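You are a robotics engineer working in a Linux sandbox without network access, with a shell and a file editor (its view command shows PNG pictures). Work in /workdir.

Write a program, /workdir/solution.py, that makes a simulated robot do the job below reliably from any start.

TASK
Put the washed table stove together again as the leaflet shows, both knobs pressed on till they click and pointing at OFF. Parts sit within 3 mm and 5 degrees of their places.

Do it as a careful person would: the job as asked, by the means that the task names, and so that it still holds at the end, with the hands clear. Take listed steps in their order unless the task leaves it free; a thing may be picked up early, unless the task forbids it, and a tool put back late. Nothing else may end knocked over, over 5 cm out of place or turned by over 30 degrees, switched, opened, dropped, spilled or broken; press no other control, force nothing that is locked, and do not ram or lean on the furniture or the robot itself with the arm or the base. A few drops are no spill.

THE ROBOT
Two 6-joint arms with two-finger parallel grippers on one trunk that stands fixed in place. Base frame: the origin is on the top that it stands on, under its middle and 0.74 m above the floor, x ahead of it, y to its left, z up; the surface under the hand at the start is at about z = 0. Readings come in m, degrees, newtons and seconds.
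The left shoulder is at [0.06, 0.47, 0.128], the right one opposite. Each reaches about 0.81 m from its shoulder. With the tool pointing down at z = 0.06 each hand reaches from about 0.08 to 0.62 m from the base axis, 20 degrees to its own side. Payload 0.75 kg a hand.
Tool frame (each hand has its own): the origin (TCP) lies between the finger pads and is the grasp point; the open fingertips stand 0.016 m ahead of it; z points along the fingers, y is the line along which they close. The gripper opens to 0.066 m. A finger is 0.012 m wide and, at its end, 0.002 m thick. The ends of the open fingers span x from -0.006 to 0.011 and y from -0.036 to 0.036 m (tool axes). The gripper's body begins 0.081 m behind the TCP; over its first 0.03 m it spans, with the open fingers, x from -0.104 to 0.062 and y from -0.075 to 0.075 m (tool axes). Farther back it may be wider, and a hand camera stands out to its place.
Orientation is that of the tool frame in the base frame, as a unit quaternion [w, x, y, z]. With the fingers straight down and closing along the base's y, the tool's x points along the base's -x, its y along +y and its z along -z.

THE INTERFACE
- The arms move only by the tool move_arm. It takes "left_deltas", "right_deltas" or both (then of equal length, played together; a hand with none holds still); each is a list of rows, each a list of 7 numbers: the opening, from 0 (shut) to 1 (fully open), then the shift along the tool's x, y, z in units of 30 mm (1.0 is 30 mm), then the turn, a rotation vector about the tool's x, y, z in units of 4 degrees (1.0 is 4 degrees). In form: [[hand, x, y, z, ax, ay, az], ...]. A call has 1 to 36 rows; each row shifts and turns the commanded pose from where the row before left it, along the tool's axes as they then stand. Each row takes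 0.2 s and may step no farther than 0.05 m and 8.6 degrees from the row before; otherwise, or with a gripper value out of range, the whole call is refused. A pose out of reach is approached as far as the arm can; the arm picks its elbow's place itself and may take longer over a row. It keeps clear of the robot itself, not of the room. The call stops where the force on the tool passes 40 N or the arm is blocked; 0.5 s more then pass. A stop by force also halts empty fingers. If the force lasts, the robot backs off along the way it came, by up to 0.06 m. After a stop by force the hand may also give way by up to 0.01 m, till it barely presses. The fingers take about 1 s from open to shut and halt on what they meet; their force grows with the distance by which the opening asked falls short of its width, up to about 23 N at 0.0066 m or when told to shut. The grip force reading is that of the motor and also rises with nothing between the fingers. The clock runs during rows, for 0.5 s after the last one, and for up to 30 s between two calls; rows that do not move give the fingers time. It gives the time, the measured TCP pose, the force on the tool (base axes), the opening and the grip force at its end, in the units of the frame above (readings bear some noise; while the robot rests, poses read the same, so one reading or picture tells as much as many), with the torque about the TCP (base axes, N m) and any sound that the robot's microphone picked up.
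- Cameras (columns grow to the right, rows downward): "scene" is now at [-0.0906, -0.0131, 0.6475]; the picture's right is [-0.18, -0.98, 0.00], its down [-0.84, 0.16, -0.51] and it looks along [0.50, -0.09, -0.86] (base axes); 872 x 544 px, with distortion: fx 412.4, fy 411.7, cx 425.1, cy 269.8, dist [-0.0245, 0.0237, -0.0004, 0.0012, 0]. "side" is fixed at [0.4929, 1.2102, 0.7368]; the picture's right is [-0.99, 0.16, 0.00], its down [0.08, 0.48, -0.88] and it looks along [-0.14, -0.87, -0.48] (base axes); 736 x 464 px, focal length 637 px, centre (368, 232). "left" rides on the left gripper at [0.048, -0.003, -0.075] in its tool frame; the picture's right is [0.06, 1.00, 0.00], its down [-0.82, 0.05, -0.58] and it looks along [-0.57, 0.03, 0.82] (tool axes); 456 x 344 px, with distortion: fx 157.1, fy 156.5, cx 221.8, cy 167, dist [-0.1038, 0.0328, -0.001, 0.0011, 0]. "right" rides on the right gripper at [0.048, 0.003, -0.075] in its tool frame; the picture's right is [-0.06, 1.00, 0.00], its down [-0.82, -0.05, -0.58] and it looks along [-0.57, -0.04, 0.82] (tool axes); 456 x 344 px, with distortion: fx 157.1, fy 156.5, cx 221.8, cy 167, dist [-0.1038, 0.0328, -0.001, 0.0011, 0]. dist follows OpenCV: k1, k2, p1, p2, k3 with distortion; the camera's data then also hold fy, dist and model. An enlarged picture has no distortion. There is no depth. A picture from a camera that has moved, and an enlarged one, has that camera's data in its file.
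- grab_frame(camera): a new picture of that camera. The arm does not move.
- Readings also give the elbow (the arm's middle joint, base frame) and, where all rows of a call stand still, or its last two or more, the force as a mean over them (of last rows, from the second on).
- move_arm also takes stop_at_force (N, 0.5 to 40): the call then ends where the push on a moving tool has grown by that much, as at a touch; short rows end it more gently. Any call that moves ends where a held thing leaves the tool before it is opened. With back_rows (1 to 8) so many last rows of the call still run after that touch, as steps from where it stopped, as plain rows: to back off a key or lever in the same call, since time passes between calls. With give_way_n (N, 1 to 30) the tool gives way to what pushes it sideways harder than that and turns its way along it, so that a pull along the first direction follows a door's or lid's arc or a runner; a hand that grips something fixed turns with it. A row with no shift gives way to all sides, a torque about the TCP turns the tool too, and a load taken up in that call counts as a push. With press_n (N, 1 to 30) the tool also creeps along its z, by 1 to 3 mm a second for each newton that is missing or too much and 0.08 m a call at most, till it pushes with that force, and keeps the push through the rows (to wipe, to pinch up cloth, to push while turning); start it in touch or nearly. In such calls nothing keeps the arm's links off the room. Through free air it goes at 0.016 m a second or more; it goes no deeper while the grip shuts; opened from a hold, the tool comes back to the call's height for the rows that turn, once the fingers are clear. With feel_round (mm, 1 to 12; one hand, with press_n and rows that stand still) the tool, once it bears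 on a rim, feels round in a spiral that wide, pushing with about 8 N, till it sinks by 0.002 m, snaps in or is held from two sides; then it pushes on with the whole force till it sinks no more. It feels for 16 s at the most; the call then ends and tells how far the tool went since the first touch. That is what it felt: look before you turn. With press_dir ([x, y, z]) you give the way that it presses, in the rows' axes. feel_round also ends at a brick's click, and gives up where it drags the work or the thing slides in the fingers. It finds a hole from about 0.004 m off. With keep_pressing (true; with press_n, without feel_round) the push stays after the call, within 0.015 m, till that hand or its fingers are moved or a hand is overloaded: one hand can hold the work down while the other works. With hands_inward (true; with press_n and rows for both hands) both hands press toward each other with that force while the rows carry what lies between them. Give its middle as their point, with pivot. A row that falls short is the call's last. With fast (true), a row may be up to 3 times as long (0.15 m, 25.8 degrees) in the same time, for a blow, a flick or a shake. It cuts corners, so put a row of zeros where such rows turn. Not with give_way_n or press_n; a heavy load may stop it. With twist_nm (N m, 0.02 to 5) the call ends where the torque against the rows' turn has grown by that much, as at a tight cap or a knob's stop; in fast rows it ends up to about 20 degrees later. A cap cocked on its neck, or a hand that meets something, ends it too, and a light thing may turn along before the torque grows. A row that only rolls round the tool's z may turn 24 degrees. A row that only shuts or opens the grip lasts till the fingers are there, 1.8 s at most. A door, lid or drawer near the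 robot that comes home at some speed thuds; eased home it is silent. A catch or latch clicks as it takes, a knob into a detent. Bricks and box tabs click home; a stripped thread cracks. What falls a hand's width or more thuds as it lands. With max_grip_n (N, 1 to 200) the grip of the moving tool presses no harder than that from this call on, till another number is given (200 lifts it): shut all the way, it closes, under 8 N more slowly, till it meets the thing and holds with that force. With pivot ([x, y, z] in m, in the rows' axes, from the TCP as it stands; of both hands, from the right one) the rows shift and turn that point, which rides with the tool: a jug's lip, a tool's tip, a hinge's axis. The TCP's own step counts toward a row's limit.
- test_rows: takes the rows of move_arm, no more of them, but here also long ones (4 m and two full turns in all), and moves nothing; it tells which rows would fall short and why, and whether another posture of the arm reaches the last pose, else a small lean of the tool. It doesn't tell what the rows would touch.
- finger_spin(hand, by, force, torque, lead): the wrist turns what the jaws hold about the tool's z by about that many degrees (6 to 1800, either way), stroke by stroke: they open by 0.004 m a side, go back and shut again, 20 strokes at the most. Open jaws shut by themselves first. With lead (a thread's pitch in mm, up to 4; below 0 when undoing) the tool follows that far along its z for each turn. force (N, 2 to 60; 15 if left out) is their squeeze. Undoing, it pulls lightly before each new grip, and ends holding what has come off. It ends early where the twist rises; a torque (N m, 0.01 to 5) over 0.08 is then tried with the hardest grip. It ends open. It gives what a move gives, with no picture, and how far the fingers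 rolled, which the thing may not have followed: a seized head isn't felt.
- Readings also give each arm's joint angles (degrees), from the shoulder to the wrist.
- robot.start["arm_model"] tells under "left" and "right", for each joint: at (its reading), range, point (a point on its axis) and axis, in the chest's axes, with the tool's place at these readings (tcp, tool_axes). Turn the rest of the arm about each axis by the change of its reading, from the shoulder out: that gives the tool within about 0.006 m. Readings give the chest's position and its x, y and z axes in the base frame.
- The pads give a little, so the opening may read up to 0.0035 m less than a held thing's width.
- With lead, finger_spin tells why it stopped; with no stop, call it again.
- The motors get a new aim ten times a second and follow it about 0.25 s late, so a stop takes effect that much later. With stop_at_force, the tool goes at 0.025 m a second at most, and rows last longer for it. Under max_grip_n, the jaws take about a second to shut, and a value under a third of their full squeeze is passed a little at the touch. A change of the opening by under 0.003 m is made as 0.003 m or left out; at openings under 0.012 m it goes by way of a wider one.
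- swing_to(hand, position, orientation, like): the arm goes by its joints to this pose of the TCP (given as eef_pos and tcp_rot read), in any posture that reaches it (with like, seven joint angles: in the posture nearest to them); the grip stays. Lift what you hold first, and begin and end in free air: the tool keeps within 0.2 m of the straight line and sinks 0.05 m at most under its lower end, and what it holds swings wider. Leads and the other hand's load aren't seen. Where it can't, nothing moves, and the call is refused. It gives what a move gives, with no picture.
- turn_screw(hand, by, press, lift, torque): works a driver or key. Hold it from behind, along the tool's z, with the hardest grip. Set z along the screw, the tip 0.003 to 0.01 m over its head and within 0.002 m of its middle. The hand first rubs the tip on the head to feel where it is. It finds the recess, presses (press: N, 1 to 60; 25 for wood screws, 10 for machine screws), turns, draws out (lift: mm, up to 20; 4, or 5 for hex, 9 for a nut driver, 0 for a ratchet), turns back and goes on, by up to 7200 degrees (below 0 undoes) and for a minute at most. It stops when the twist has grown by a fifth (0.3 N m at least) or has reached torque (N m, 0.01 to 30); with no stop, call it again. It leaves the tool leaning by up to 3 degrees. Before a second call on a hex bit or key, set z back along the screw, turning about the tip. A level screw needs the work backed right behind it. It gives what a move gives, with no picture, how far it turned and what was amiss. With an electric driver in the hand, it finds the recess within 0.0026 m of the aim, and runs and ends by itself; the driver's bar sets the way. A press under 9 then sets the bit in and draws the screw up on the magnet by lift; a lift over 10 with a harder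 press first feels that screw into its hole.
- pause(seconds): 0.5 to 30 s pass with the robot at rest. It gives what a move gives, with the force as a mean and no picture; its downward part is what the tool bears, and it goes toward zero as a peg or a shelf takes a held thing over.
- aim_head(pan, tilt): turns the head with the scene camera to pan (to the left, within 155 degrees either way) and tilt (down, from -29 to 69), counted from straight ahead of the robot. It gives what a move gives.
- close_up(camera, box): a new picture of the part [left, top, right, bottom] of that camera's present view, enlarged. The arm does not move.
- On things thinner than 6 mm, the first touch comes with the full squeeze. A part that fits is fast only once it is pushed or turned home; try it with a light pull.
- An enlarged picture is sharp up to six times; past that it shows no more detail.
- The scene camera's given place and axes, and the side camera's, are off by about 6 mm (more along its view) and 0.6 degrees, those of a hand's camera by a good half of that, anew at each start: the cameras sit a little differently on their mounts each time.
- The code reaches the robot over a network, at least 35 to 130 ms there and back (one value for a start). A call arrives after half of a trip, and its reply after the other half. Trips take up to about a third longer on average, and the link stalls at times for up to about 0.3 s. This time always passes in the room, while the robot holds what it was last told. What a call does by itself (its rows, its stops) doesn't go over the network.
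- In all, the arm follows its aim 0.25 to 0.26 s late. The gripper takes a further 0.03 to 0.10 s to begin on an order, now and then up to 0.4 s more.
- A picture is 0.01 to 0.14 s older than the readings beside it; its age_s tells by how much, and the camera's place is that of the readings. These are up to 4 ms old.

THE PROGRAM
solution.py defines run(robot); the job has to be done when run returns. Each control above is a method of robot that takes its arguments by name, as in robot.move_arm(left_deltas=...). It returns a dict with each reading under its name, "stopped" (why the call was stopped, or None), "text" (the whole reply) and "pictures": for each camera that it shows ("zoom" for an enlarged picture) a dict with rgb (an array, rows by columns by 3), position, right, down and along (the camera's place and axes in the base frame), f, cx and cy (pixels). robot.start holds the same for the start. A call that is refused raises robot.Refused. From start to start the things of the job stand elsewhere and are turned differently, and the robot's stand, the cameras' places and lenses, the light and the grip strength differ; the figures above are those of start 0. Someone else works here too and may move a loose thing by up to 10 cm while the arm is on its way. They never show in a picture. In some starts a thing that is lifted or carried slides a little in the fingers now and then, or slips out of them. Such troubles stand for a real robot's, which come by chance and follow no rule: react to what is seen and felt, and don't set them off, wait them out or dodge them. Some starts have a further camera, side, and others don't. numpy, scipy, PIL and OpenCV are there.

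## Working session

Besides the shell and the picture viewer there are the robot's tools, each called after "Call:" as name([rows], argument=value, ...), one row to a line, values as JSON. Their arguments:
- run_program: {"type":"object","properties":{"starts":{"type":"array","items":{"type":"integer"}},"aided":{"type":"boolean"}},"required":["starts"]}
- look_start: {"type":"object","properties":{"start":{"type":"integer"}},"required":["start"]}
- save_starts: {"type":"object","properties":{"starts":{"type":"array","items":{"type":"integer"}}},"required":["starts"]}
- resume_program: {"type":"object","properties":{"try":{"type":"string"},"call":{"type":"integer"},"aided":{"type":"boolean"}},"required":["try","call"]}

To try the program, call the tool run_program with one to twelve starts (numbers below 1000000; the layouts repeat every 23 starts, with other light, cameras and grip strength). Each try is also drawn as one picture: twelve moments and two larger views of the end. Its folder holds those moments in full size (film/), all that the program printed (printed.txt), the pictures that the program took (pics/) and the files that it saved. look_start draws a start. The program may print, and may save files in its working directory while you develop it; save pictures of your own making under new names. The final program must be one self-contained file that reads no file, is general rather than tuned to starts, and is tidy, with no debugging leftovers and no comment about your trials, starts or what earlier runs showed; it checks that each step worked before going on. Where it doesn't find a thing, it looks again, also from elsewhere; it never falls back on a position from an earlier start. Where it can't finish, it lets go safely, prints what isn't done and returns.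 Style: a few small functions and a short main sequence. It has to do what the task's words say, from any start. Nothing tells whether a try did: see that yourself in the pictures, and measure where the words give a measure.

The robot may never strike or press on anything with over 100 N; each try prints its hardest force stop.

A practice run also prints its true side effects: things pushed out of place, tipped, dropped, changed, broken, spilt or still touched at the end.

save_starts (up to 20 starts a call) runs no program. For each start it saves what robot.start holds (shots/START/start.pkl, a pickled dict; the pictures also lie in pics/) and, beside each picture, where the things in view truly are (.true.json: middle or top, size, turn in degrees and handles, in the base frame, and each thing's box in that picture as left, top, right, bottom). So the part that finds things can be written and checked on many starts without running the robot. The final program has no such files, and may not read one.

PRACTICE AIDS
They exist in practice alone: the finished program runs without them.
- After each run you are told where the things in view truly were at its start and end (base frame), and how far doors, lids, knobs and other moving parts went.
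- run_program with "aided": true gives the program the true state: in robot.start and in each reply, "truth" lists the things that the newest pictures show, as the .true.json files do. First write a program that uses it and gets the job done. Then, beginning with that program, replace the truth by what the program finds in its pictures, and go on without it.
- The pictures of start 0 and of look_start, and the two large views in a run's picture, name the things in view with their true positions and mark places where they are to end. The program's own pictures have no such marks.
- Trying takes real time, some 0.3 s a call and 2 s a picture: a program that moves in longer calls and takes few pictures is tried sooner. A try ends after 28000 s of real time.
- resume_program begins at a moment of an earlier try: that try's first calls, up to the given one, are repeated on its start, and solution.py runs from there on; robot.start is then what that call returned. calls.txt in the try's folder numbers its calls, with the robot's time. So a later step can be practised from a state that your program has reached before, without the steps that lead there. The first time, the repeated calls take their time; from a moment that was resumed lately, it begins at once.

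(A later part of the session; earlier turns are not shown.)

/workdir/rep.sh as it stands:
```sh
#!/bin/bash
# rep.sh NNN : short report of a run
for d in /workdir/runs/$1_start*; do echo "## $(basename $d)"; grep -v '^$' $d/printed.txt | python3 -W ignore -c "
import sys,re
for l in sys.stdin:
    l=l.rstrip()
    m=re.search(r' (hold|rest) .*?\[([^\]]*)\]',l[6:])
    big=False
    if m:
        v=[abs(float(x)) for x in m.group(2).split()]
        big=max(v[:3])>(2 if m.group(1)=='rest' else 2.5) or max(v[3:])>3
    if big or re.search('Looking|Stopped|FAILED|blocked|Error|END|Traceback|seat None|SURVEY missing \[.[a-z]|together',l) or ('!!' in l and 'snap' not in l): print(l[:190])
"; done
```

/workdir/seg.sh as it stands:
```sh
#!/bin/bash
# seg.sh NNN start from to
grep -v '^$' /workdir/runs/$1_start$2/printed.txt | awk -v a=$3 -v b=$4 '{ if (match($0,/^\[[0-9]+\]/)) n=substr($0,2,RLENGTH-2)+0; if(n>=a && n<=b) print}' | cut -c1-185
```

Call:
run_program(starts=[34,35,36,37,38,39,46,47,48,49,50,51], aided=true)

```text
start 34: the program ran to its end; ended at 1295 s after 828 calls; force stops 0; side effects: none; picture: runs/018_start34/film.png
truly, at the start (base frame, m): table stove middle [0.297, -0.117, 0.04], turned 175.0 degrees; drip dish middle [0.075, 0.122, 0.007], turned -83.0 degrees; large burner crown middle [0.306, 0.356, 0.011], turned 153.0 degrees; large flame cap middle [0.401, 0.334, 0.005], turned 144.0 degrees; pan stand middle [0.436, 0.193, 0.025], turned 176.0 degrees; knob bezel middle [0.251, 0.175, 0.004], turned 76.0 degrees; drip dish middle [0.215, -0.458, 0.007], turned -15.0 degrees; small burner crown middle [0.352, -0.577, 0.011], turned -59.0 degrees; small flame cap middle [0.527, -0.321, 0.005], turned 61.0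 degrees; pan stand middle [0.387, -0.398, 0.025], turned -108.0 degrees; knob bezel middle [0.241, -0.57, 0.004], turned 178.0 degrees; stove knob middle [0.617, 0.217, 0.014], turned -31.0 degrees; stove knob middle [0.544, -0.462, 0.014], turned 151.0 degrees; lamp lens middle [0.469, 0.505, 0.038], turned -90.0 degrees; thumb nut middle [0.299, 0.465, 0.009], turned -90.0 degrees; thumb nut middle [0.239, 0.465, 0.009], turned -90.0 degrees
truly, at the end (base frame, m): table stove middle [0.297, -0.117, 0.04], turned 175.0 degrees; drip dish middle [0.202, -0.138, 0.067], turned -106.0 degrees; large burner crown middle [0.388, -0.154, 0.081], turned 104.0 degrees; large flame cap middle [0.388, -0.154, 0.092], turned 49.0 degrees; pan stand middle [0.202, -0.137, 0.085], turned 84.0 degrees; knob bezel middle [0.398, -0.027, 0.064], turned 84.0 degrees; drip dish middle [0.387, -0.155, 0.067], turned 58.0 degrees; small burner crown middle [0.202, -0.137, 0.081], turned -4.0 degrees; small flame cap middle [0.202, -0.136, 0.092], turned 56.0 degrees; pan stand middle [0.387, -0.154, 0.085], turned -5.0 degrees; knob bezel middle [0.214, -0.01, 0.064], turned -96.0 degrees; stove knob middle [0.213, -0.01, 0.083], turned 175.0 degrees; stove knob middle [0.399, -0.027, 0.083], turned 174.0 degrees; thumb nut middle [0.299, 0.465, 0.009], turned -90.0 degrees; thumb nut middle [0.239, 0.465, 0.009], turned -90.0 degrees; lamp lens middle [0.469, 0.505, 0.038], turned -90.0 degrees

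start 35: the program ran to its end; ended at 877 s after 555 calls; force stops 0; side effects: none; picture: runs/018_start35/film.png
truly, at the start (base frame, m): table stove middle [0.297, -0.045, 0.04], turned 175.0 degrees; drip dish middle [0.253, 0.238, 0.007], turned -104.0 degrees; large burner crown middle [0.203, 0.421, 0.011], turned 136.0 degrees; large flame cap middle [0.548, 0.38, 0.005], turned 62.0 degrees; pan stand middle [0.446, 0.221, 0.025], turned 98.0 degrees; knob bezel middle [0.491, 0.463, 0.004], turned -180.0 degrees; drip dish middle [0.225, -0.347, 0.007], turned -87.0 degrees; small burner crown middle [0.299, -0.47, 0.011], turned 3.0 degrees; small flame cap middle [0.108, -0.318, 0.005], turned 30.0 degrees; pan stand middle [0.435, -0.378, 0.025], turned -79.0 degrees; knob bezel middle [0.611, -0.29, 0.004], turned -28.0 degrees; stove knob middle [0.326, 0.378, 0.014], turned -89.0 degrees; stove knob middle [0.419, -0.501, 0.014], turned 128.0 degrees; leaflet middle [0.651, -0.026, 0.133], turned -90.0 degrees
truly, at the end (base frame, m): table stove middle [0.297, -0.045, 0.04], turned 175.0 degrees; drip dish middle [0.388, -0.082, 0.067], turned -23.0 degrees; large burner crown middle [0.387, -0.082, 0.081], turned -79.0 degrees; large flame cap middle [0.387, -0.082, 0.092], turned 13.0 degrees; pan stand middle [0.203, -0.065, 0.085], turned -5.0 degrees; knob bezel middle [0.4, 0.045, 0.064], turned 101.0 degrees; drip dish middle [0.202, -0.065, 0.067], turned -91.0 degrees; small burner crown middle [0.202, -0.066, 0.081], turned 73.0 degrees; small flame cap middle [0.202, -0.066, 0.092], turned 10.0 degrees; pan stand middle [0.388, -0.082, 0.085], turned -5.0 degrees; knob bezel middle [0.214, 0.063,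 0.064], turned 26.0 degrees; stove knob middle [0.399, 0.045, 0.083], turned 175.0 degrees; stove knob middle [0.214, 0.062, 0.083], turned 175.0 degrees; thumb nut middle [0.299, 0.515, 0.009], turned -90.0 degrees; thumb nut middle [0.239, 0.515, 0.009], turned -90.0 degrees; lamp lens middle [0.469, 0.555, 0.038], turned -90.0 degrees

start 36: the program ran to its end; ended at 1391 s after 966 calls; force stops 0; side effects: none; picture: runs/018_start36/film.png
truly, at the start (base frame, m): table stove middle [0.34, -0.045, 0.04], turned -88.0 degrees; drip dish middle [0.263, 0.233, 0.007], turned 92.0 degrees; large burner crown middle [0.306, 0.415, 0.011], turned 149.0 degrees; large flame cap middle [0.491, 0.431, 0.005], turned 31.0 degrees; pan stand middle [0.419, 0.239, 0.025], turned -90.0 degrees; knob bezel middle [0.082, 0.301, 0.004], turned 15.0 degrees; drip dish middle [0.176, -0.326, 0.007], turned 83.0 degrees; small burner crown middle [0.326, -0.374, 0.011], turned 178.0 degrees; small flame cap middle [0.214, -0.516, 0.005], turned 171.0 degrees; pan stand middle [0.44, -0.342, 0.025], turned -96.0 degrees; knob bezel middle [0.424, -0.593, 0.004], turned -145.0 degrees; stove knob middle [0.579, 0.313, 0.014], turned 173.0 degrees; stove knob middle [0.576, -0.323, 0.014], turned -20.0 degrees; leaflet middle [0.61, 0.008, 0.133], turned -91.0 degrees
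truly, at the end (base frame, m): table stove middle [0.34, -0.045, 0.04], turned -88.0 degrees; drip dish middle [0.366, 0.049, 0.067], turned 141.0 degrees; large burner crown middle [0.366, 0.049, 0.081], turned 105.0 degrees; large flame cap middle [0.365, 0.049, 0.092], turned -26.0 degrees; pan stand middle [0.367, 0.049, 0.085], turned -178.0 degrees; knob bezel middle [0.239, 0.045, 0.064], turned 47.0 degrees; drip dish middle [0.372, -0.137, 0.067], turned 100.0 degrees; small burner crown middle [0.373, -0.136, 0.081], turned -135.0 degrees; small flame cap middle [0.373, -0.136, 0.092], turned -82.0 degrees; pan stand middle [0.372, -0.137, 0.085], turned -88.0 degrees; knob bezel middle [0.245, -0.14, 0.064], turned -145.0 degrees; stove knob middle [0.615, 0.261, 0.014], turned 169.0 degrees; stove knob middle [0.244, -0.141, 0.083], turned -88.0 degrees; thumb nut middle [0.299, 0.515, 0.009], turned -90.0 degrees; thumb nut middle [0.239, 0.515, 0.009], turned -90.0 degrees; lamp lens middle [0.469, 0.555, 0.038], turned -90.0 degrees

start 37: the program ran to its end; ended at 1515 s after 960 calls; force stops 0; side effects: none; picture: runs/018_start37/film.png
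truly, at the start (base frame, m): table stove middle [0.286, -0.171, 0.04], turned 171.0 degrees; drip dish middle [0.248, 0.126, 0.007], turned -125.0 degrees; large burner crown middle [0.353, 0.265, 0.011], turned -96.0 degrees; large flame cap middle [0.484, 0.284, 0.005], turned -99.0 degrees; pan stand middle [0.458, 0.144, 0.025], turned -91.0 degrees; knob bezel middle [0.224, 0.281, 0.004], turned -160.0 degrees; drip dish middle [0.18, -0.614, 0.007], turned -53.0 degrees; small burner crown middle [0.245, -0.446, 0.011], turned -148.0 degrees; small flame cap middle [0.574, -0.487, 0.005], turned -150.0 degrees; pan stand middle [0.375, -0.537, 0.025], turned 102.0 degrees; knob bezel middle [0.413, -0.662, 0.004], turned 86.0 degrees; stove knob middle [0.659, 0.099, 0.014], turned -129.0 degrees; stove knob middle [0.5, -0.71, 0.014], turned -53.0 degrees; fan guard middle [0.304, 0.51, 0.011], turned -90.0 degrees; thumb nut middle [0.299, 0.365, 0.009], turned -90.0 degrees; lamp lens middle [0.469, 0.405, 0.038], turned -90.0 degrees
truly, at the end (base frame, m): table stove middle [0.286, -0.171, 0.04], turned 171.0 degrees; drip dish middle [0.189, -0.185, 0.067], turned -136.0 degrees; large burner crown middle [0.374, -0.215, 0.081], turned -164.0 degrees; large flame cap middle [0.374, -0.214, 0.092], turned 149.0 degrees; pan stand middle [0.19, -0.186, 0.085], turned 171.0 degrees; knob bezel middle [0.21, -0.059, 0.064], turned 146.0 degrees; drip dish middle [0.373, -0.215, 0.067], turned 25.0 degrees; small burner crown middle [0.189, -0.185, 0.081], turned -98.0 degrees; small flame cap middle [0.19, -0.184, 0.092], turned -39.0 degrees; pan stand middle [0.374, -0.215, 0.085], turned 171.0 degrees; knob bezel middle [0.394, -0.089, 0.064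], turned -162.0 degrees; stove knob middle [0.394, -0.089, 0.083], turned 172.0 degrees; stove knob middle [0.21, -0.059, 0.083], turned 171.0 degrees; thumb nut middle [0.299, 0.365, 0.009], turned -90.0 degrees; thumb nut middle [0.239, 0.365, 0.009], turned -90.0 degrees; lamp lens middle [0.469, 0.405, 0.038], turned -90.0 degrees

start 38: the program ran to its end; ended at 834 s after 496 calls; force stops 0; side effects: none; picture: runs/018_start38/film.png
truly, at the start (base frame, m): table stove middle [0.302, -0.054, 0.04], turned -90.0 degrees; drip dish middle [0.033, 0.175, 0.007], turned 43.0 degrees; large burner crown middle [0.235, 0.404, 0.011], turned 85.0 degrees; large flame cap middle [0.459, 0.443, 0.005], turned 72.0 degrees; pan stand middle [0.4, 0.232, 0.025], turned -87.0 degrees; knob bezel middle [0.245, 0.192, 0.004], turned -106.0 degrees; drip dish middle [0.179, -0.339, 0.007], turned -120.0 degrees; small burner crown middle [0.254, -0.528, 0.011], turned -162.0 degrees; small flame cap middle [0.379, -0.557, 0.005], turned 142.0 degrees; pan stand middle [0.376, -0.356, 0.025], turned -93.0 degrees; knob bezel middle [0.495, -0.515, 0.004], turned 13.0 degrees; stove knob middle [0.478, 0.349, 0.014], turned -49.0 degrees; stove knob middle [0.624, -0.309, 0.014], turned -48.0 degrees; leaflet middle [0.607, -0.037, 0.133], turned -91.0 degrees
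truly, at the end (base frame, m): table stove middle [0.302, -0.054, 0.04], turned -90.0 degrees; drip dish middle [0.332, 0.04, 0.067], turned 27.0 degrees; large burner crown middle [0.331, 0.039, 0.081], turned 114.0 degrees; large flame cap middle [0.331, 0.039, 0.092], turned 12.0 degrees; pan stand middle [0.332, 0.038, 0.085], turned 180.0 degrees; knob bezel middle [0.204, 0.039, 0.064], turned -122.0 degrees; drip dish middle [0.331, -0.146, 0.067], turned -27.0 degrees; small burner crown middle [0.331, -0.146, 0.081], turned -117.0 degrees; small flame cap middle [0.331, -0.146, 0.092], turned 157.0 degrees; pan stand middle [0.331, -0.146, 0.085], turned 0.0 degrees; knob bezel middle [0.203, -0.146, 0.064], turned 30.0 degrees; stove knob middle [0.203, 0.04, 0.083], turned -90.0 degrees; stove knob middle [0.203, -0.146, 0.083], turned -90.0 degrees; lamp lens middle [0.419, 0.555, 0.038], turned -90.0 degrees; thumb nut middle [0.249, 0.515, 0.009], turned -90.0 degrees; thumb nut middle [0.189, 0.515, 0.009], turned -90.0 degrees

start 39: the program ran to its end; ended at 163 s after 123 calls; force stops 0; side effects: none; picture: runs/018_start39/film.png
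truly, at the start (base frame, m): table stove middle [0.362, -0.1, 0.04], turned -90.0 degrees; drip dish middle [0.27, 0.192, 0.007], turned -176.0 degrees; large burner crown middle [0.09, 0.306, 0.011], turned 37.0 degrees; large flame cap middle [0.347, 0.337, 0.005], turned 130.0 degrees; pan stand middle [0.43, 0.197, 0.025], turned -88.0 degrees; knob bezel middle [0.629, 0.338, 0.004], turned -167.0 degrees; drip dish middle [0.252, -0.372, 0.007], turned -85.0 degrees; small burner crown middle [0.144, -0.338, 0.011], turned 89.0 degrees; small flame cap middle [0.18, -0.592, 0.005], turned 135.0 degrees; pan stand middle [0.432, -0.408, 0.025], turned -76.0 degrees; knob bezel middle [0.612, -0.41, 0.004], turned 61.0 degrees; stove knob middle [0.476, 0.334, 0.014], turned -76.0 degrees; stove knob middle [0.62, -0.532, 0.014], turned -75.0 degrees; thumb nut middle [0.299, 0.465, 0.009], turned -90.0 degrees; thumb nut middle [0.239, 0.465, 0.009], turned -90.0 degrees; lamp lens middle [0.469, 0.505, 0.038], turned -90.0 degrees
truly, at the end (base frame, m): table stove middle [0.362, -0.1, 0.04], turned -90.0 degrees; drip dish middle [0.27, 0.192, 0.007], turned -176.0 degrees; large burner crown middle [0.09, 0.306, 0.011], turned 37.0 degrees; large flame cap middle [0.347, 0.337, 0.005], turned 130.0 degrees; pan stand middle [0.43, 0.197, 0.025], turned -88.0 degrees; knob bezel middle [0.629, 0.338, 0.004], turned -167.0 degrees; drip dish middle [0.252, -0.372, 0.007], turned -85.0 degrees; small burner crown middle [0.144, -0.338, 0.011], turned 89.0 degrees; small flame cap middle [0.18, -0.592, 0.005], turned 135.0 degrees; pan stand middle [0.432, -0.408, 0.025], turned -76.0 degrees; knob bezel middle [0.612, -0.41, 0.004], turned 61.0 degrees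; stove knob middle [0.476, 0.334, 0.014], turned -76.0 degrees; stove knob middle [0.62, -0.532, 0.014], turned -75.0 degrees; thumb nut middle [0.299, 0.465, 0.009], turned -90.0 degrees; thumb nut middle [0.239, 0.465, 0.009], turned -90.0 degrees; lamp lens middle [0.469, 0.505, 0.038], turned -90.0 degrees

start 46: the program ran to its end; ended at 902 s after 536 calls; force stops 0; side effects: none; picture: runs/018_start46/film.png
truly, at the start (base frame, m): table stove middle [0.265, -0.057, 0.04], turned -178.0 degrees; drip dish middle [0.188, 0.198, 0.007], turned 62.0 degrees; large burner crown middle [0.131, 0.33, 0.011], turned 66.0 degrees; large flame cap middle [0.36, 0.395, 0.005], turned 48.0 degrees; pan stand middle [0.384, 0.191, 0.025], turned 179.0 degrees; knob bezel middle [0.61, 0.339, 0.004], turned 116.0 degrees; drip dish middle [0.163, -0.324, 0.007], turned 29.0 degrees; small burner crown middle [0.168, -0.562, 0.011], turned -59.0 degrees; small flame cap middle [0.557, -0.406, 0.005], turned 155.0 degrees; pan stand middle [0.405, -0.405, 0.025], turned -116.0 degrees; knob bezel middle [0.422, -0.555, 0.004], turned 28.0 degrees; stove knob middle [0.563, 0.209, 0.014], turned 26.0 degrees; stove knob middle [0.493, -0.623, 0.014], turned 168.0 degrees; lamp lens middle [0.469, 0.505, 0.038], turned -90.0 degrees; thumb nut middle [0.299, 0.465, 0.009], turned -90.0 degrees; thumb nut middle [0.239, 0.465, 0.009], turned -90.0 degrees
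truly, at the end (base frame, m): table stove middle [0.265, -0.057, 0.04], turned -178.0 degrees; drip dish middle [0.359, -0.082, 0.067], turned 7.0 degrees; large burner crown middle [0.359, -0.083, 0.081], turned -81.0 degrees; large flame cap middle [0.359, -0.084, 0.092], turned -115.0 degrees; pan stand middle [0.174, -0.09, 0.085], turned 92.0 degrees; knob bezel middle [0.356, 0.045, 0.064], turned 75.0 degrees; drip dish middle [0.174, -0.089, 0.067], turned -76.0 degrees; small burner crown middle [0.174, -0.089, 0.081], turned 18.0 degrees; small flame cap middle [0.174, -0.088, 0.092], turned -128.0 degrees; pan stand middle [0.36, -0.083, 0.085], turned 2.0 degrees; knob bezel middle [0.168, 0.039, 0.064], turned 120.0 degrees; stove knob middle [0.169, 0.039, 0.083], turned -178.0 degrees; stove knob middle [0.355, 0.045, 0.083], turned -178.0 degrees; thumb nut middle [0.299, 0.465, 0.009], turned -90.0 degrees; thumb nut middle [0.239, 0.465, 0.009], turned -90.0 degrees; lamp lens middle [0.469, 0.505, 0.038], turned -90.0 degrees

start 47: the program ran to its end; ended at 883 s after 546 calls; force stops 0; side effects: none; picture: runs/018_start47/film.png
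truly, at the start (base frame, m): table stove middle [0.358, 0.01, 0.04], turned -90.0 degrees; drip dish middle [0.247, 0.325, 0.007], turned -2.0 degrees; large burner crown middle [0.275, 0.473, 0.011], turned -52.0 degrees; large flame cap middle [0.579, 0.278, 0.005], turned 117.0 degrees; pan stand middle [0.434, 0.3, 0.025], turned -90.0 degrees; knob bezel middle [0.403, 0.419, 0.004], turned 49.0 degrees; drip dish middle [0.111, -0.214, 0.007], turned -21.0 degrees; small burner crown middle [0.558, -0.368, 0.011], turned 11.0 degrees; small flame cap middle [0.427, -0.465, 0.005], turned 18.0 degrees; pan stand middle [0.427, -0.272, 0.025], turned -87.0 degrees; knob bezel middle [0.279, -0.355, 0.004], turned 93.0 degrees; stove knob middle [0.685, 0.302, 0.014], turned -6.0 degrees; stove knob middle [0.624, -0.336, 0.014], turned 147.0 degrees; leaflet middle [0.621, -0.02, 0.133], turned -89.0 degrees
truly, at the end (base frame, m): table stove middle [0.358, 0.01, 0.04], turned -90.0 degrees; drip dish middle [0.386, 0.102, 0.067], turned 92.0 degrees; large burner crown middle [0.387, 0.103, 0.081], turned -36.0 degrees; large flame cap middle [0.387, 0.103, 0.092], turned -3.0 degrees; pan stand middle [0.388, 0.103, 0.085], turned -180.0 degrees; knob bezel middle [0.259, 0.102, 0.064], turned 65.0 degrees; drip dish middle [0.387, -0.084, 0.067], turned 99.0 degrees; small burner crown middle [0.387, -0.084, 0.081], turned 40.0 degrees; small flame cap middle [0.387, -0.084, 0.092], turned 62.0 degrees; pan stand middle [0.386, -0.083, 0.085], turned 0.0 degrees; knob bezel middle [0.26, -0.082, 0.064], turned 108.0 degrees; stove knob middle [0.259, 0.103, 0.083], turned -90.0 degrees; stove knob middle [0.259, -0.083, 0.083], turned -91.0 degrees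; thumb nut middle [0.299, 0.565, 0.009], turned -90.0 degrees; thumb nut middle [0.239, 0.565, 0.009], turned -90.0 degrees; lamp lens middle [0.469, 0.605, 0.038], turned -90.0 degrees

start 48: the program ran to its end; ended at 1514 s after 1000 calls; force stops 7, the hardest at 54 N; side effects: none; picture: runs/018_start48/film.png
truly, at the start (base frame, m): table stove middle [0.308, -0.048, 0.04], turned -91.0 degrees; drip dish middle [-0.005, 0.147, 0.007], turned -40.0 degrees; large burner crown middle [0.203, 0.411, 0.011], turned 138.0 degrees; large flame cap middle [0.396, 0.41, 0.005], turned -176.0 degrees; pan stand middle [0.381, 0.261, 0.025], turned -95.0 degrees; knob bezel middle [0.183, 0.266, 0.004], turned -114.0 degrees; drip dish middle [0.174, -0.328, 0.007], turned 94.0 degrees; small burner crown middle [0.482, -0.427, 0.011], turned -6.0 degrees; small flame cap middle [0.33, -0.527, 0.005], turned -68.0 degrees; pan stand middle [0.367, -0.335, 0.025], turned -176.0 degrees; knob bezel middle [0.548, -0.273, 0.004], turned 173.0 degrees; stove knob middle [0.534, 0.308, 0.014], turned 78.0 degrees; stove knob middle [0.552, -0.444, 0.014], turned -11.0 degrees; leaflet middle [0.59, -0.003, 0.133], turned -93.0 degrees
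truly, at the end (base frame, m): table stove middle [0.308, -0.048, 0.04], turned -91.0 degrees; drip dish middle [0.338, 0.044, 0.067], turned -42.0 degrees; large burner crown middle [0.339, 0.045, 0.081], turned 46.0 degrees; large flame cap middle [0.339, 0.045, 0.092], turned 137.0 degrees; pan stand middle [0.381, 0.261, 0.025], turned -95.0 degrees; knob bezel middle [0.183, 0.266, 0.004], turned -114.0 degrees; drip dish middle [0.335, -0.142, 0.067], turned -173.0 degrees; small burner crown middle [0.334, -0.142, 0.081], turned 37.0 degrees; small flame cap middle [0.33, -0.527, 0.005], turned -68.0 degrees; pan stand middle [0.367, -0.335, 0.025], turned -176.0 degrees; knob bezel middle [0.548, -0.273, 0.004], turned 173.0 degrees; stove knob middle [0.534, 0.308, 0.014], turned 78.0 degrees; stove knob middle [0.552, -0.444, 0.014], turned -11.0 degrees; lamp lens middle [0.419, 0.555, 0.038], turned -90.0 degrees; thumb nut middle [0.249, 0.515, 0.009], turned -90.0 degrees; thumb nut middle [0.189, 0.515, 0.009], turned -90.0 degrees

start 49: the program ran to its end; ended at 960 s after 604 calls; force stops 0; side effects: none; picture: runs/018_start49/film.png
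truly, at the start (base frame, m): table stove middle [0.315, 0.011, 0.04], turned -87.0 degrees; drip dish middle [0.249, 0.32, 0.007], turned -100.0 degrees; large burner crown middle [0.487, 0.516, 0.011], turned -110.0 degrees; large flame cap middle [0.201, 0.449, 0.005], turned -124.0 degrees; pan stand middle [0.441, 0.299, 0.025], turned -87.0 degrees; knob bezel middle [0.313, 0.444, 0.004], turned -68.0 degrees; drip dish middle [0.161, -0.284, 0.007], turned -163.0 degrees; small burner crown middle [0.291, -0.386, 0.011], turned 13.0 degrees; small flame cap middle [0.37, -0.515, 0.005], turned -23.0 degrees; pan stand middle [0.439, -0.296, 0.025], turned -74.0 degrees; knob bezel middle [0.273, -0.487, 0.004], turned -39.0 degrees; stove knob middle [0.59, 0.349, 0.014], turned 80.0 degrees; stove knob middle [0.462, -0.47, 0.014], turned -164.0 degrees; leaflet middle [0.657, 0.006, 0.133], turned -92.0 degrees
truly, at the end (base frame, m): table stove middle [0.315, 0.011, 0.04], turned -87.0 degrees; drip dish middle [0.35, -0.081, 0.067], turned -22.0 degrees; large burner crown middle [0.338, 0.105, 0.081], turned -103.0 degrees; large flame cap middle [0.339, 0.105, 0.092], turned 119.0 degrees; pan stand middle [0.339, 0.105, 0.085], turned -177.0 degrees; knob bezel middle [0.211, 0.097, 0.064], turned -95.0 degrees; drip dish middle [0.339, 0.105, 0.067], turned -74.0 degrees; small burner crown middle [0.349, -0.081, 0.081], turned 1.0 degrees; small flame cap middle [0.349, -0.081, 0.092], turned -91.0 degrees; pan stand middle [0.349, -0.08, 0.085], turned 3.0 degrees; knob bezel middle [0.221, -0.088, 0.064], turned -20.0 degrees; stove knob middle [0.211, 0.098, 0.083], turned -87.0 degrees; stove knob middle [0.221, -0.088, 0.083], turned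 -87.0 degrees; thumb nut middle [0.299, 0.565, 0.009], turned -90.0 degrees; lamp lens middle [0.469, 0.605, 0.038], turned -90.0 degrees

start 50: the program ran to its end; ended at 793 s after 502 calls; force stops 0; side effects: none; picture: runs/018_start50/film.png
truly, at the start (base frame, m): table stove middle [0.313, -0.04, 0.04], turned -90.0 degrees; drip dish middle [0.085, 0.136, 0.007], turned 177.0 degrees; large burner crown middle [0.039, 0.314, 0.011], turned -85.0 degrees; large flame cap middle [0.22, 0.353, 0.005], turned 76.0 degrees; pan stand middle [0.389, 0.257, 0.025], turned 179.0 degrees; knob bezel middle [0.342, 0.441, 0.004], turned -115.0 degrees; drip dish middle [0.07, -0.28, 0.007], turned -59.0 degrees; small burner crown middle [0.271, -0.464, 0.011], turned -24.0 degrees; small flame cap middle [0.563, -0.364, 0.005], turned 106.0 degrees; pan stand middle [0.312, -0.319, 0.025], turned -90.0 degrees; knob bezel middle [0.422, -0.534, 0.004], turned 112.0 degrees; stove knob middle [0.528, 0.314, 0.014], turned -114.0 degrees; stove knob middle [0.464, -0.34, 0.014], turned 63.0 degrees; lamp lens middle [0.419, 0.555, 0.038], turned -90.0 degrees; thumb nut middle [0.249, 0.515, 0.009], turned -90.0 degrees; thumb nut middle [0.189, 0.515, 0.009], turned -90.0 degrees
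truly, at the end (base frame, m): table stove middle [0.313, -0.04, 0.04], turned -90.0 degrees; drip dish middle [0.342, 0.053, 0.067], turned -127.0 degrees; large burner crown middle [0.342, 0.053, 0.081], turned 36.0 degrees; large flame cap middle [0.341, 0.053, 0.092], turned 106.0 degrees; pan stand middle [0.342, 0.052, 0.085], turned 89.0 degrees; knob bezel middle [0.215, 0.053, 0.064], turned -174.0 degrees; drip dish middle [0.342, -0.134, 0.067], turned 18.0 degrees; small burner crown middle [0.341, -0.134, 0.081], turned 21.0 degrees; small flame cap middle [0.342, -0.133, 0.092], turned -149.0 degrees; pan stand middle [0.341, -0.133, 0.085], turned 0.0 degrees; knob bezel middle [0.214, -0.132, 0.064], turned 81.0 degrees; stove knob middle [0.214, 0.054, 0.083], turned -90.0 degrees; stove knob middle [0.213, -0.132, 0.083], turned -91.0 degrees; lamp lens middle [0.419, 0.555, 0.038], turned -90.0 degrees; thumb nut middle [0.249, 0.515, 0.009], turned -90.0 degrees; thumb nut middle [0.189, 0.515, 0.009], turned -90.0 degrees

start 51: the program ran to its end; ended at 1105 s after 714 calls; force stops 0; side effects: none; picture: runs/018_start51/film.png
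truly, at the start (base frame, m): table stove middle [0.277, -0.058, 0.04], turned -175.0 degrees; drip dish middle [0.168, 0.199, 0.007], turned 161.0 degrees; large burner crown middle [0.452, 0.153, 0.011], turned -81.0 degrees; large flame cap middle [0.325, 0.361, 0.005], turned -83.0 degrees; pan stand middle [0.597, 0.257, 0.025], turned -5.0 degrees; knob bezel middle [0.418, 0.335, 0.004], turned 70.0 degrees; drip dish middle [0.452, -0.569, 0.007], turned 89.0 degrees; small burner crown middle [0.193, -0.425, 0.011], turned 164.0 degrees; small flame cap middle [0.498, -0.289, 0.005], turned -154.0 degrees; pan stand middle [0.333, -0.339, 0.025], turned -72.0 degrees; knob bezel middle [0.681, -0.513, 0.004], turned -96.0 degrees; stove knob middle [0.333, 0.272, 0.014], turned -171.0 degrees; stove knob middle [0.491, -0.417, 0.014], turned 177.0 degrees; lamp lens middle [0.469, 0.505, 0.038], turned -90.0 degrees; thumb nut middle [0.299, 0.465, 0.009], turned -90.0 degrees; thumb nut middle [0.239, 0.465, 0.009], turned -90.0 degrees
truly, at the end (base frame, m): table stove middle [0.277, -0.058, 0.04], turned -175.0 degrees; drip dish middle [0.372, -0.08, 0.067], turned -93.0 degrees; large burner crown middle [0.371, -0.08, 0.081], turned -1.0 degrees; large flame cap middle [0.371, -0.08, 0.092], turned 27.0 degrees; pan stand middle [0.186, -0.095, 0.085], turned -85.0 degrees; knob bezel middle [0.176, 0.033, 0.064], turned 8.0 degrees; drip dish middle [0.186, -0.094, 0.067], turned 166.0 degrees; small burner crown middle [0.187, -0.094, 0.081], turned -102.0 degrees; small flame cap middle [0.186, -0.094, 0.092], turned -135.0 degrees; pan stand middle [0.371, -0.078, 0.085], turned 5.0 degrees; knob bezel middle [0.362, 0.049, 0.064],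 turned -33.0 degrees; stove knob middle [0.361, 0.048, 0.083], turned -176.0 degrees; stove knob middle [0.176, 0.034, 0.083], turned -175.0 degrees; thumb nut middle [0.299, 0.465, 0.009], turned -90.0 degrees; thumb nut middle [0.239, 0.465, 0.009], turned -90.0 degrees; lamp lens middle [0.469, 0.505, 0.038], turned -90.0 degrees
```

```bash
cd /workdir; ./rep.sh 018 | grep -v "hold drip dish 0...\*" | awk '/^##/{n=0} {if(n++<17) print}' | cut -c1-175
```

```text
## 018_start34
[131]   approach drip dish 0.07/0.10 [ 0.0 -0.0  0.0  0.0  0.0  0.0] at [  74  122    1] err [-76.0 -29.0   1.0] tilt 0.1/0 FAILED
Looking again: the drip dish is not where it was.
[241]   hold drip dish 0.25/0.33/0.81*/0.81/0.81/0.26/0.14 [ 2.3 -1.0  0.2 -6.9 -6.6  2.7] at [ 212 -456   30] err [-2.1  1.1  0.9] tilt 9.8/10
[244]   hold drip dish 0.15/0.23/0.76*/0.77/0.76/0.32/0.22 [-3.4  0.5  0.1  6.4 -5.9  4.2] at [ 375 -125  114] err [-1.2  0.5 -0.1] tilt 9.2/10
[294] ==== large burner crown left cost 6.8 grasp 0 seat None from [304.0 356.0  -0.0] cpu 2.1
[304] !! [] stopped in row 6 (left hand): the held thing left the tool; the commanded pose is now the measured one
Looking again: the left arm was held up (stopped in row 6 (left hand): the held thing left the tool; the commanded pose is now the measured one).
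[395] ==== large burner crown left cost 7.2 grasp 5 seat None from [303.0 356.0  -0.0] cpu 2.0
[475] ==== large flame cap left cost 8.2 grasp 0 seat None from [ 400.0  334.0    0.0] cpu 2.0
[565] !! [] stopped in row 5 (right hand): the held thing left the tool; the commanded pose is now the measured one
Looking again: the right arm was held up (stopped in row 5 (right hand): the held thing left the tool; the commanded pose is now the measured one).
[708]   blocked knob bezel [ 0.4 -1.2 24.5]
[714]   blocked knob bezel [ 1.5 -1.4 10.0]
The stove is put together.
[828] END real 1920 cpu 245
## 018_start35
[260]   hold large flame cap 0.34/0.37/0.59*/0.24/0.45/0.60/0.43 [-3.1  1.1  2.6  2.6  5.6 -1.4] at [379 -58 132] err [ 2.4 -0.6  1.1] tilt 7.0/3
[302]   rest small flame cap 0.88*/0.88/0.90 [-0.2  2.2  0.1 -0.1  0.1  0.0] at [203 -62  87] err [ 0.6  1.5  0.3] tilt 0.1/0
[315]   hold small flame cap 0.61/0.61/0.76*/0.51/0.67/0.69/0.59 [-2.2 -0.0  0.5 -0.6  4.6  0.0] at [202 -62 112] err [-0.1  2.2  0.1] tilt 4.5/0
[413]   blocked knob bezel [ 0.4 -2.9  9.6]
[420]   blocked knob bezel [ 1.9 -1.9  9.2]
[425]   blocked knob bezel [ 0.8 -2.5 15.7]
[433]   blocked knob bezel [ 0.7  0.1  2.5]
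[501]   blocked stove knob [ 0.9 -0.5 10.4]
[505]   blocked stove knob [-0.6 -0.5  9.8]
The stove is put together.
[555] END real 1329 cpu 113
## 018_start36
[255]   hold large flame cap 0.90*/0.90/0.90/0.53/0.88/0.88/0.84 [-0.0  3.9 -0.1 -0.2 -0.2  0.0] at [ 490  436   25] err [-0.2 -0.7  0.4] tilt 0.6/0
[367]   hold knob bezel 0.85*/0.85/0.85/0.85/0.85/0.85/0.84 [-0.1 -3.1 -0.2  0.1  0.2  0.0] at [  80  299   41] err [ 0.8  0.5  0.4] tilt 0.3/0
[399]   hold knob bezel 0.66/0.66/0.79*/0.75/0.70/0.77/0.70 [-0.1 -1.1 -0.5 -0.2  3.4 -0.1] at [ 424 -593   40] err [ 0.5  2.3 -0.0] tilt 3.0/0
[457]   approach stove knob 0.01/0.01 [ 0.0  0.0  0.0  0.0  0.0  0.0] at [ 578  314    0] err [-36.9  52.9   0.5] tilt 0.5/0 yaw 3.9 FAILED
Looking again: the stove knob is not where it was.
Looking again: no stove knob is in sight and within reach.
Looking again: no stove knob is in sight and within reach.
Looking again: no stove knob is in sight and within reach.
Looking again: no stove knob is in sight and within reach.
Looking again: no stove knob is in sight and within reach.
Looking again: no stove knob is in sight and within reach.
Looking again: no stove knob is in sight and within reach.
Looking again: no stove knob is in sight and within reach.
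Looking again: no stove knob is in sight and within reach.
Looking again: no stove knob is in sight and within reach.
Stopped: the stove knob could not be put on. Not put on: stove knob
## 018_start37
[138] !! [] stopped in row 8 (right hand): the held thing left the tool; the commanded pose is now the measured one
Looking again: the right arm was held up (stopped in row 8 (right hand): the held thing left the tool; the commanded pose is now the measured one).
[249] !! [] stopped in row 6 (left hand): the held thing left the tool; the commanded pose is now the measured one
Looking again: the left arm was held up (stopped in row 6 (left hand): the held thing left the tool; the commanded pose is now the measured one).
[358] !! [] stopped in row 7 (right hand): the held thing left the tool; the commanded pose is now the measured one
Looking again: the right arm was held up (stopped in row 7 (right hand): the held thing left the tool; the commanded pose is now the measured one).
[480]   blocked drip dish [ 1.0 -1.0 10.3]
[486]   blocked drip dish [ 2.0 -0.8  7.8]
[530] ==== large burner crown left cost 6.9 grasp 0 seat None from [353.0 265.0  -0.0] cpu 2.0
[610] ==== large flame cap left cost 8.2 grasp 0 seat None from [ 485.0  284.0    0.0] cpu 1.9
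[615]   approach large flame cap 0.00/0.00 [-0.0  0.0  0.0  0.0 -0.0  0.0] at [ 485  284    1] err [-67.1 -20.3   1.0] tilt 0.2/0 FAILED
Looking again: the large flame cap is not where it was.
[694] ==== large flame cap left cost 8.5 grasp 1 seat None from [ 552.0  305.0    0.0] cpu 1.9
[705]   hold large flame cap 0.86*/0.86/0.86/0.40/0.86/0.86/0.37 [-0.3  2.7  0.0 -0.1 -0.0  0.0] at [ 551  308   27] err [-0.4 -0.2  1.6] tilt 0.4/0
The stove is put together.
[960] END real 2202 cpu 284
## 018_start38
[283]   hold small flame cap 0.94*/0.94/0.94/0.96/0.93/0.94/0.71 [ 0.5  4.8 -0.2 -0.0  0.0 -0.0] at [ 379 -551   25] err [ 3.2  3.5 -0.7] tilt 0.4/0
[314]   hold pan stand 0.34/0.40/0.90*/0.90/0.90/0.45/0.28 [ 1.5 -0.0  0.5  0.0 -9.7  0.1] at [ 329 -138  109] err [ 1.5  1.0  0.7] tilt 9.3/9 yaw -0.2
[372]   hold knob bezel 0.54/0.62/0.84/0.44/0.87*/0.84/0.49 [ 0.6 -0.1  3.4  0.1 -3.4  0.1] at [ 204 -147  111] err [ 0.8 -0.6  0.8] tilt 3.6/4
[478]   blocked stove knob [  1.7   1.7  10.6]
[482]   blocked stove knob [  0.9   1.7  10.5]
The stove is put together.
[496] END real 1279 cpu 104
## 018_start39
Stopped: the stove is not where it was. Not put on: drip dish, large burner crown, small burner crown, large flame cap, small flame cap, pan stand, knob bezel, stove knob
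[123] END real 391 cpu 53
## 018_start46
[184]   blocked drip dish [ 0.1 -1.3  3.5]
[191]   blocked drip dish [ 2.6 -1.0  4.7]
[471] ==== stove knob right cost 10.1 grasp 13 seat None from [ 494.0 -621.0   -0.0] cpu 6.1
[516]   blocked stove knob [-0.2 -0.8  9.4]
[520]   blocked stove knob [  0.5   0.7  10.1]
The stove is put together.
[536] END real 1330 cpu 123
## 018_start47
[142]   hold drip dish 0.42/0.71*/0.74/0.20/0.73/0.75/0.76 [ 0.7 -0.2  4.2 -0.3  2.2 -0.9] at [ 379  123  108] err [ 0.3  1.1 -0.8] tilt 2.4/3
[287]   hold small flame cap 0.82*/0.80/0.84/0.47/0.78/0.80/0.57 [ 0.5  4.3 -0.1 -0.1 -0.2 -0.0] at [ 427 -456   26] err [ 0.8  2.8  0.9] tilt 0.1/0
[318]   hold pan stand 0.43/0.48/0.83*/0.37/0.39/0.84/0.84 [-0.9  0.2  1.5  0.3  6.4  0.1] at [385 -87 107] err [ 0.2  1.8  1.0] tilt 6.9/7 yaw -0.1
[429]   approach stove knob 0.02/0.32 [-0.0 -0.0  0.0  0.0  0.0 -0.0] at [ 503 -168    0] err [-121.0  168.4    0.0] tilt 0.0/0 yaw -145.4 FAILED
Looking again: the stove knob is not where it was.
The stove is put together.
[546] END real 1336 cpu 130
## 018_start48
Looking again: the fingers do not get down to the drip dish.
[137] !! [] stopped in row 1 (right hand): the force on the tool passed its limit at 54 N (the readings are from after the stop); the commanded pose is now the measured one
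Looking again: the right arm was held up (stopped in row 1 (right hand): the force on the tool passed its limit at 54 N (the readings are from after the stop); the commanded p
Looking again: the fingers do not get down to the drip dish.
[278] !! [] stopped in row 1 (right hand): the force on the tool passed its limit at 50 N (the readings are from after the stop); the commanded pose is now the measured one
Looking again: the right arm was held up (stopped in row 1 (right hand): the force on the tool passed its limit at 50 N (the readings are from after the stop); the commanded p
Looking again: the fingers do not get down to the drip dish.
[386] !! [] stopped in row 1 (right hand): the force on the tool passed its limit at 49 N (the readings are from after the stop); the commanded pose is now the measured one
Looking again: the right arm was held up (stopped in row 1 (right hand): the force on the tool passed its limit at 49 N (the readings are from after the stop); the commanded p
[517]   approach large burner crown 0.04/0.01 [ 0.0  0.0  0.0  0.0  0.0  0.0] at [ 203  411    0] err [18.9 57.0 -0.2] tilt 0.1/0 FAILED
Looking again: the large burner crown is not where it was.
[675]   hold large flame cap 0.84*/0.84/0.83/0.81/0.84/0.84/0.86 [ 0.1 -3.4 -0.0 -0.1 -0.2  0.0] at [ 393  408   24] err [-1.4  0.7 -0.5] tilt 0.4/0
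[678]   hold large flame cap 0.59/0.39/0.55/0.43/0.58/0.86*/0.50 [-1.4  0.3 -0.2  1.0  3.5 -0.1] at [ 337   44  140] err [-0.0 -0.3  1.1] tilt 3.8/0
[690]   rest large flame cap 0.48/0.50/0.79* [-0.0 -0.5  1.0 -0.3  4.2  0.0] at [ 338   45   88] err [-0.1  0.2  0.6] tilt 4.4/0
[728] !! [] stopped in row 3 (right hand): the force on the tool passed its limit at 45 N (the readings are from after the stop); the commanded pose is now the measured one
Looking again: the right arm was held up (stopped in row 3 (right hand): the force on the tool passed its limit at 45 N (the readings are from after the stop); the commanded p
## 018_start49
[136] !! [] stopped in row 5 (right hand): the held thing left the tool; the commanded pose is now the measured one
Looking again: the right arm was held up (stopped in row 5 (right hand): the held thing left the tool; the commanded pose is now the measured one).
[508]   hold knob bezel 0.87*/0.87/0.87/0.86/0.86/0.86/0.87 [ 0.5  2.8 -0.1  0.0  0.3  0.0] at [ 273 -484   43] err [ 1.9  1.5  1.2] tilt 0.5/0
[551]   blocked stove knob [ 0.7 -0.1 10.7]
[555]   blocked stove knob [ 1.6 -0.6 11.6]
[559]   blocked stove knob [-0.3 -0.2 11.3]
The stove is put together.
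[604] END real 1512 cpu 148
## 018_start50
[369]   hold knob bezel 0.75*/0.74/0.75/0.43/0.76/0.75/0.37 [-0.2  4.1 -0.4 -0.4 -0.1  0.0] at [ 337  445   41] err [-3.9  0.4  0.1] tilt 0.6/0
[444]   blocked stove knob [-0.3 -0.2 11.1]
[448]   blocked stove knob [ 0.9 -0.9 11.3]
[452]   blocked stove knob [-0.0 -0.7 10.7]
[456]   blocked stove knob [ 1.1 -1.1 11.4]
The stove is put together.
[502] END real 1210 cpu 102
## 018_start51
[197]   hold large burner crown 0.31/0.32/0.30/0.24/0.29/0.32/0.15 [-0.0 -0.0 -0.0 -0.0 -0.0  0.0] at [ 449  154   26] err [-1.4  0.6  0.2] tilt 0.5/0 FAILED
Looking again: the large burner crown is not in the fingers as it was.
[304]   hold large burner crown 0.38/0.33/0.37/0.23/0.35/0.35/0.24 [-0.0 -0.0 -0.0  0.0 -0.0  0.0] at [ 258  159   29] err [-2.1  1.1 -0.3] tilt 0.4/0 FAILED
Looking again: the large burner crown is not in the fingers as it was.
[497]   hold small flame cap 0.90*/0.88/0.92/0.80/0.92/0.67/0.39 [-0.3  6.8 -0.3 -0.1 -0.3 -0.0] at [ 492 -286   26] err [-0.5 -1.8  1.7] tilt 0.5/0
[596]   blocked knob bezel [ 1.7 -2.6  5.0]
The stove is put together.
[714] END real 1657 cpu 192
```

```bash
cd /workdir && ./seg.sh 018 48 108 140 | cut -c1-200; ./seg.sh 018 48 720 735; ./rep.sh 018 | awk '/start48/{p=1} /start49/{p=0} p' | tail -22 | cut -c1-150; ./seg.sh 018 39 100 125
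```

```text
[108] SURVEY missing [] corner [ 720.0 -635.0] cpu 47
[109]   fit fingers 0.59 95 [ 1.1  4.3  3.6  0.1  0.7 -0.4] at [ 300  418  357] -179.8
[111]   fit stove 0.80 600 [ 3.3 -1.9  2.6 -0.7 -0.9  0.9] at [291 -50   3] -90.1
[111]   fit stove 0.80 601 [ 0.0 -0.0 -0.0 -0.0 -0.0  0.0] at [293 -47   0] -91.0
[113]   fit stove 0.83 501 [ 0.3  1.1  0.5  0.2 -0.1  0.1] at [294 -47   1] -90.9
[113]   fit stove 0.83 504 [-0.0 -0.0  0.0 -0.0  0.0  0.0] at [293 -47   0] -91.0
[115]   fit stove 0.79 422 [-0.2 -1.6  0.0 -0.4  0.1 -0.0] at [291 -46   0] -91.0
[115]   fit stove 0.79 421 [-0.0 -0.0 -0.0 -0.0  0.0 -0.0] at [293 -47   0] -91.0
[117]   fit fingers 0.64 92 [ 1.0 -1.0 -5.5  0.1 -0.0  1.0] at [ 298 -416  366] 178.7
[119]   fit stove 0.78 564 [-7.4 11.5 -7.5  2.7  0.1  2.6] at [305 -39  -7] -88.4
[119]   fit stove 0.78 566 [-0.0  0.0 -0.0  0.0  0.0  0.0] at [293 -47   0] -91.0
[121]   fit stove 0.85 463 [ 5.0  0.1  0.6  0.3 -0.0  0.0] at [293 -52   1] -91.0
[121]   fit stove 0.85 464 [ 0.0  0.0  0.0  0.0 -0.0  0.0] at [293 -47   0] -91.0
[123]   fit stove 0.84 485 [-7.1 -0.5  1.1 -0.4 -0.2  0.0] at [293 -40   1] -91.0
[123]   fit stove 0.84 486 [-0.0 -0.0  0.0 -0.0  0.0  0.0] at [293 -47   0] -91.0
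[124] ==== drip dish right cost 1.8 grasp 1 seat 1 from [ 173.0 -328.0   -1.0] cpu 0.6
[127]   approach drip dish 0.87*/0.87 [-5.6  5.3  0.1  0.4  0.2  0.0] at [ 167 -322   -1] err [-6.7  5.6 -0.5] tilt 0.5/0 
[129]   approach drip dish 0.77*/0.77 [ 1.9  0.7 -1.0 -0.0  0.1  0.0] at [ 169 -322   -1] err [-4.8  6.3 -1.5] tilt 0.5/0 
[132]     move 2 [ 4.9  0.8  6.7] F [  7.0   0.6  35.4] w 12.2
Looking again: the fingers do not get down to the drip dish.
[137] !! [] stopped in row 1 (right hand): the force on the tool passed its limit at 54 N (the readings are from after the stop); the commanded pose is now the measured one
Looking again: the right arm was held up (stopped in row 1 (right hand): the force on the tool passed its limit at 54 N (the readings are from after the stop); the commanded pose is now
[720] ==== small flame cap right cost 1.8 grasp 5 seat 0 from [ 328.0 -526.0    0.0] cpu 0.5
[723]   approach small flame cap 0.90*/0.92 [-3.6 -1.3 -0.2  0.0 -0.0 -0.0] at [ 325 -527    0] err [-5.3  0.0 -0.1] tilt 0.2/0 
[725]   approach small flame cap 0.96*/0.96 [ 1.5 -1.2 -0.4 -0.0  0.0  0.0] at [ 326 -528    0] err [-3.9 -1.2 -0.5] tilt 0.2/0 
[728] !! [] stopped in row 3 (right hand): the force on the tool passed its limit at 45 N (the readings are from after the stop); the commanded pose is now the measured one
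[728]     move 2 [ 3.1  0.1  9.8] F [ 2.4  0.1  3.5] w 66.0
Looking again: the right arm was held up (stopped in row 3 (right hand): the force on the tool passed its limit at 45 N (the readings are from after the stop); the commanded pose is now
Looking again: the right arm was held up (stopped in row 1 (right hand): the force on the tool passed its limit at 50 N (the readings are from after t
Looking again: the fingers do not get down to the drip dish.
[386] !! [] stopped in row 1 (right hand): the force on the tool passed its limit at 49 N (the readings are from after the stop); the commanded pose i
Looking again: the right arm was held up (stopped in row 1 (right hand): the force on the tool passed its limit at 49 N (the readings are from after t
[492]   hold drip dish 0.76*/0.76/0.75/0.75/0.74/0.75/0.30 [-4.3  0.8 -0.1 -0.6  0.3 -0.1] at [ 183 -327   35] err [ 2.0 -1.5 -0.2] tilt 0.4/1
[517]   approach large burner crown 0.04/0.01 [ 0.0  0.0  0.0  0.0  0.0  0.0] at [ 203  411    0] err [18.9 57.0 -0.2] tilt 0.1/0 FAILED
Looking again: the large burner crown is not where it was.
[675]   hold large flame cap 0.84*/0.84/0.83/0.81/0.84/0.84/0.86 [ 0.1 -3.4 -0.0 -0.1 -0.2  0.0] at [ 393  408   24] err [-1.4  0.7 -0.5] tilt 0.4/0
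[678]   hold large flame cap 0.59/0.39/0.55/0.43/0.58/0.86*/0.50 [-1.4  0.3 -0.2  1.0  3.5 -0.1] at [ 337   44  140] err [-0.0 -0.3  1.1] tilt 3.8/0
[690]   rest large flame cap 0.48/0.50/0.79* [-0.0 -0.5  1.0 -0.3  4.2  0.0] at [ 338   45   88] err [-0.1  0.2  0.6] tilt 4.4/0
[728] !! [] stopped in row 3 (right hand): the force on the tool passed its limit at 45 N (the readings are from after the stop); the commanded pose i
Looking again: the right arm was held up (stopped in row 3 (right hand): the force on the tool passed its limit at 45 N (the readings are from after t
[807] !! [] stopped in row 3 (right hand): the force on the tool passed its limit at 54 N (the readings are from after the stop); the commanded pose i
Looking again: the right arm was held up (stopped in row 3 (right hand): the force on the tool passed its limit at 54 N (the readings are from after t
[886] !! [] stopped in row 5 (right hand): the force on the tool passed its limit at 47 N (the readings are from after the stop); the commanded pose i
Looking again: the right arm was held up (stopped in row 5 (right hand): the force on the tool passed its limit at 47 N (the readings are from after t
[964] !! [] stopped in row 5 (right hand): the force on the tool passed its limit at 40 N (the readings are from after the stop); the commanded pose i
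Looking again: the right arm was held up (stopped in row 5 (right hand): the force on the tool passed its limit at 40 N (the readings are from after t
Traceback (most recent call last):
RuntimeError: dev cap on calls
[1000] END real 2219 cpu 368
[100]   see knob bezel 0.68 78 at [ 611 -410    0] err [-1.4  0.5  0.6] tilt 0.1/0
[102]   see knob bezel 0.34 40 at [ 388 -192   60] err [-224.0  218.4   60.9] tilt 0.2/0
[104]   see knob bezel 0.42 49 at [ 179 -590    0] err [-433.2 -180.4    0.5] tilt 0.1/0
[106]   see small flame cap 0.98 50 at [ 179 -591    0] err [-0.9  1.1  0.1] tilt 0.1/0
[108]   see small flame cap 0.61 31 at [394  -7  60] err [ 214.4  585.2   59.9] tilt 0.0/0
[110]   see small flame cap 0.53 27 at [ 388 -193   60] err [ 207.8  398.8   60.0] tilt 0.0/0
[112] SURVEY missing [] corner [ 770.0 -685.0] cpu 47
[113]   fit fingers 0.67 101 [ 2.4  4.6 -0.9 -0.0  0.3  0.3] at [ 298  418  361] 179.6
[115]   fit stove 0.33 220 [25.9 -2.5  5.7  6.0  0.3 -1.3] at [ 345 -125    6] -91.4
Stopped: the stove is not where it was. Not put on: drip dish, large burner crown, small burner crown, large flame cap, small flame cap, pan stand, knob bezel, stove knob
[123] END real 391 cpu 53
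```

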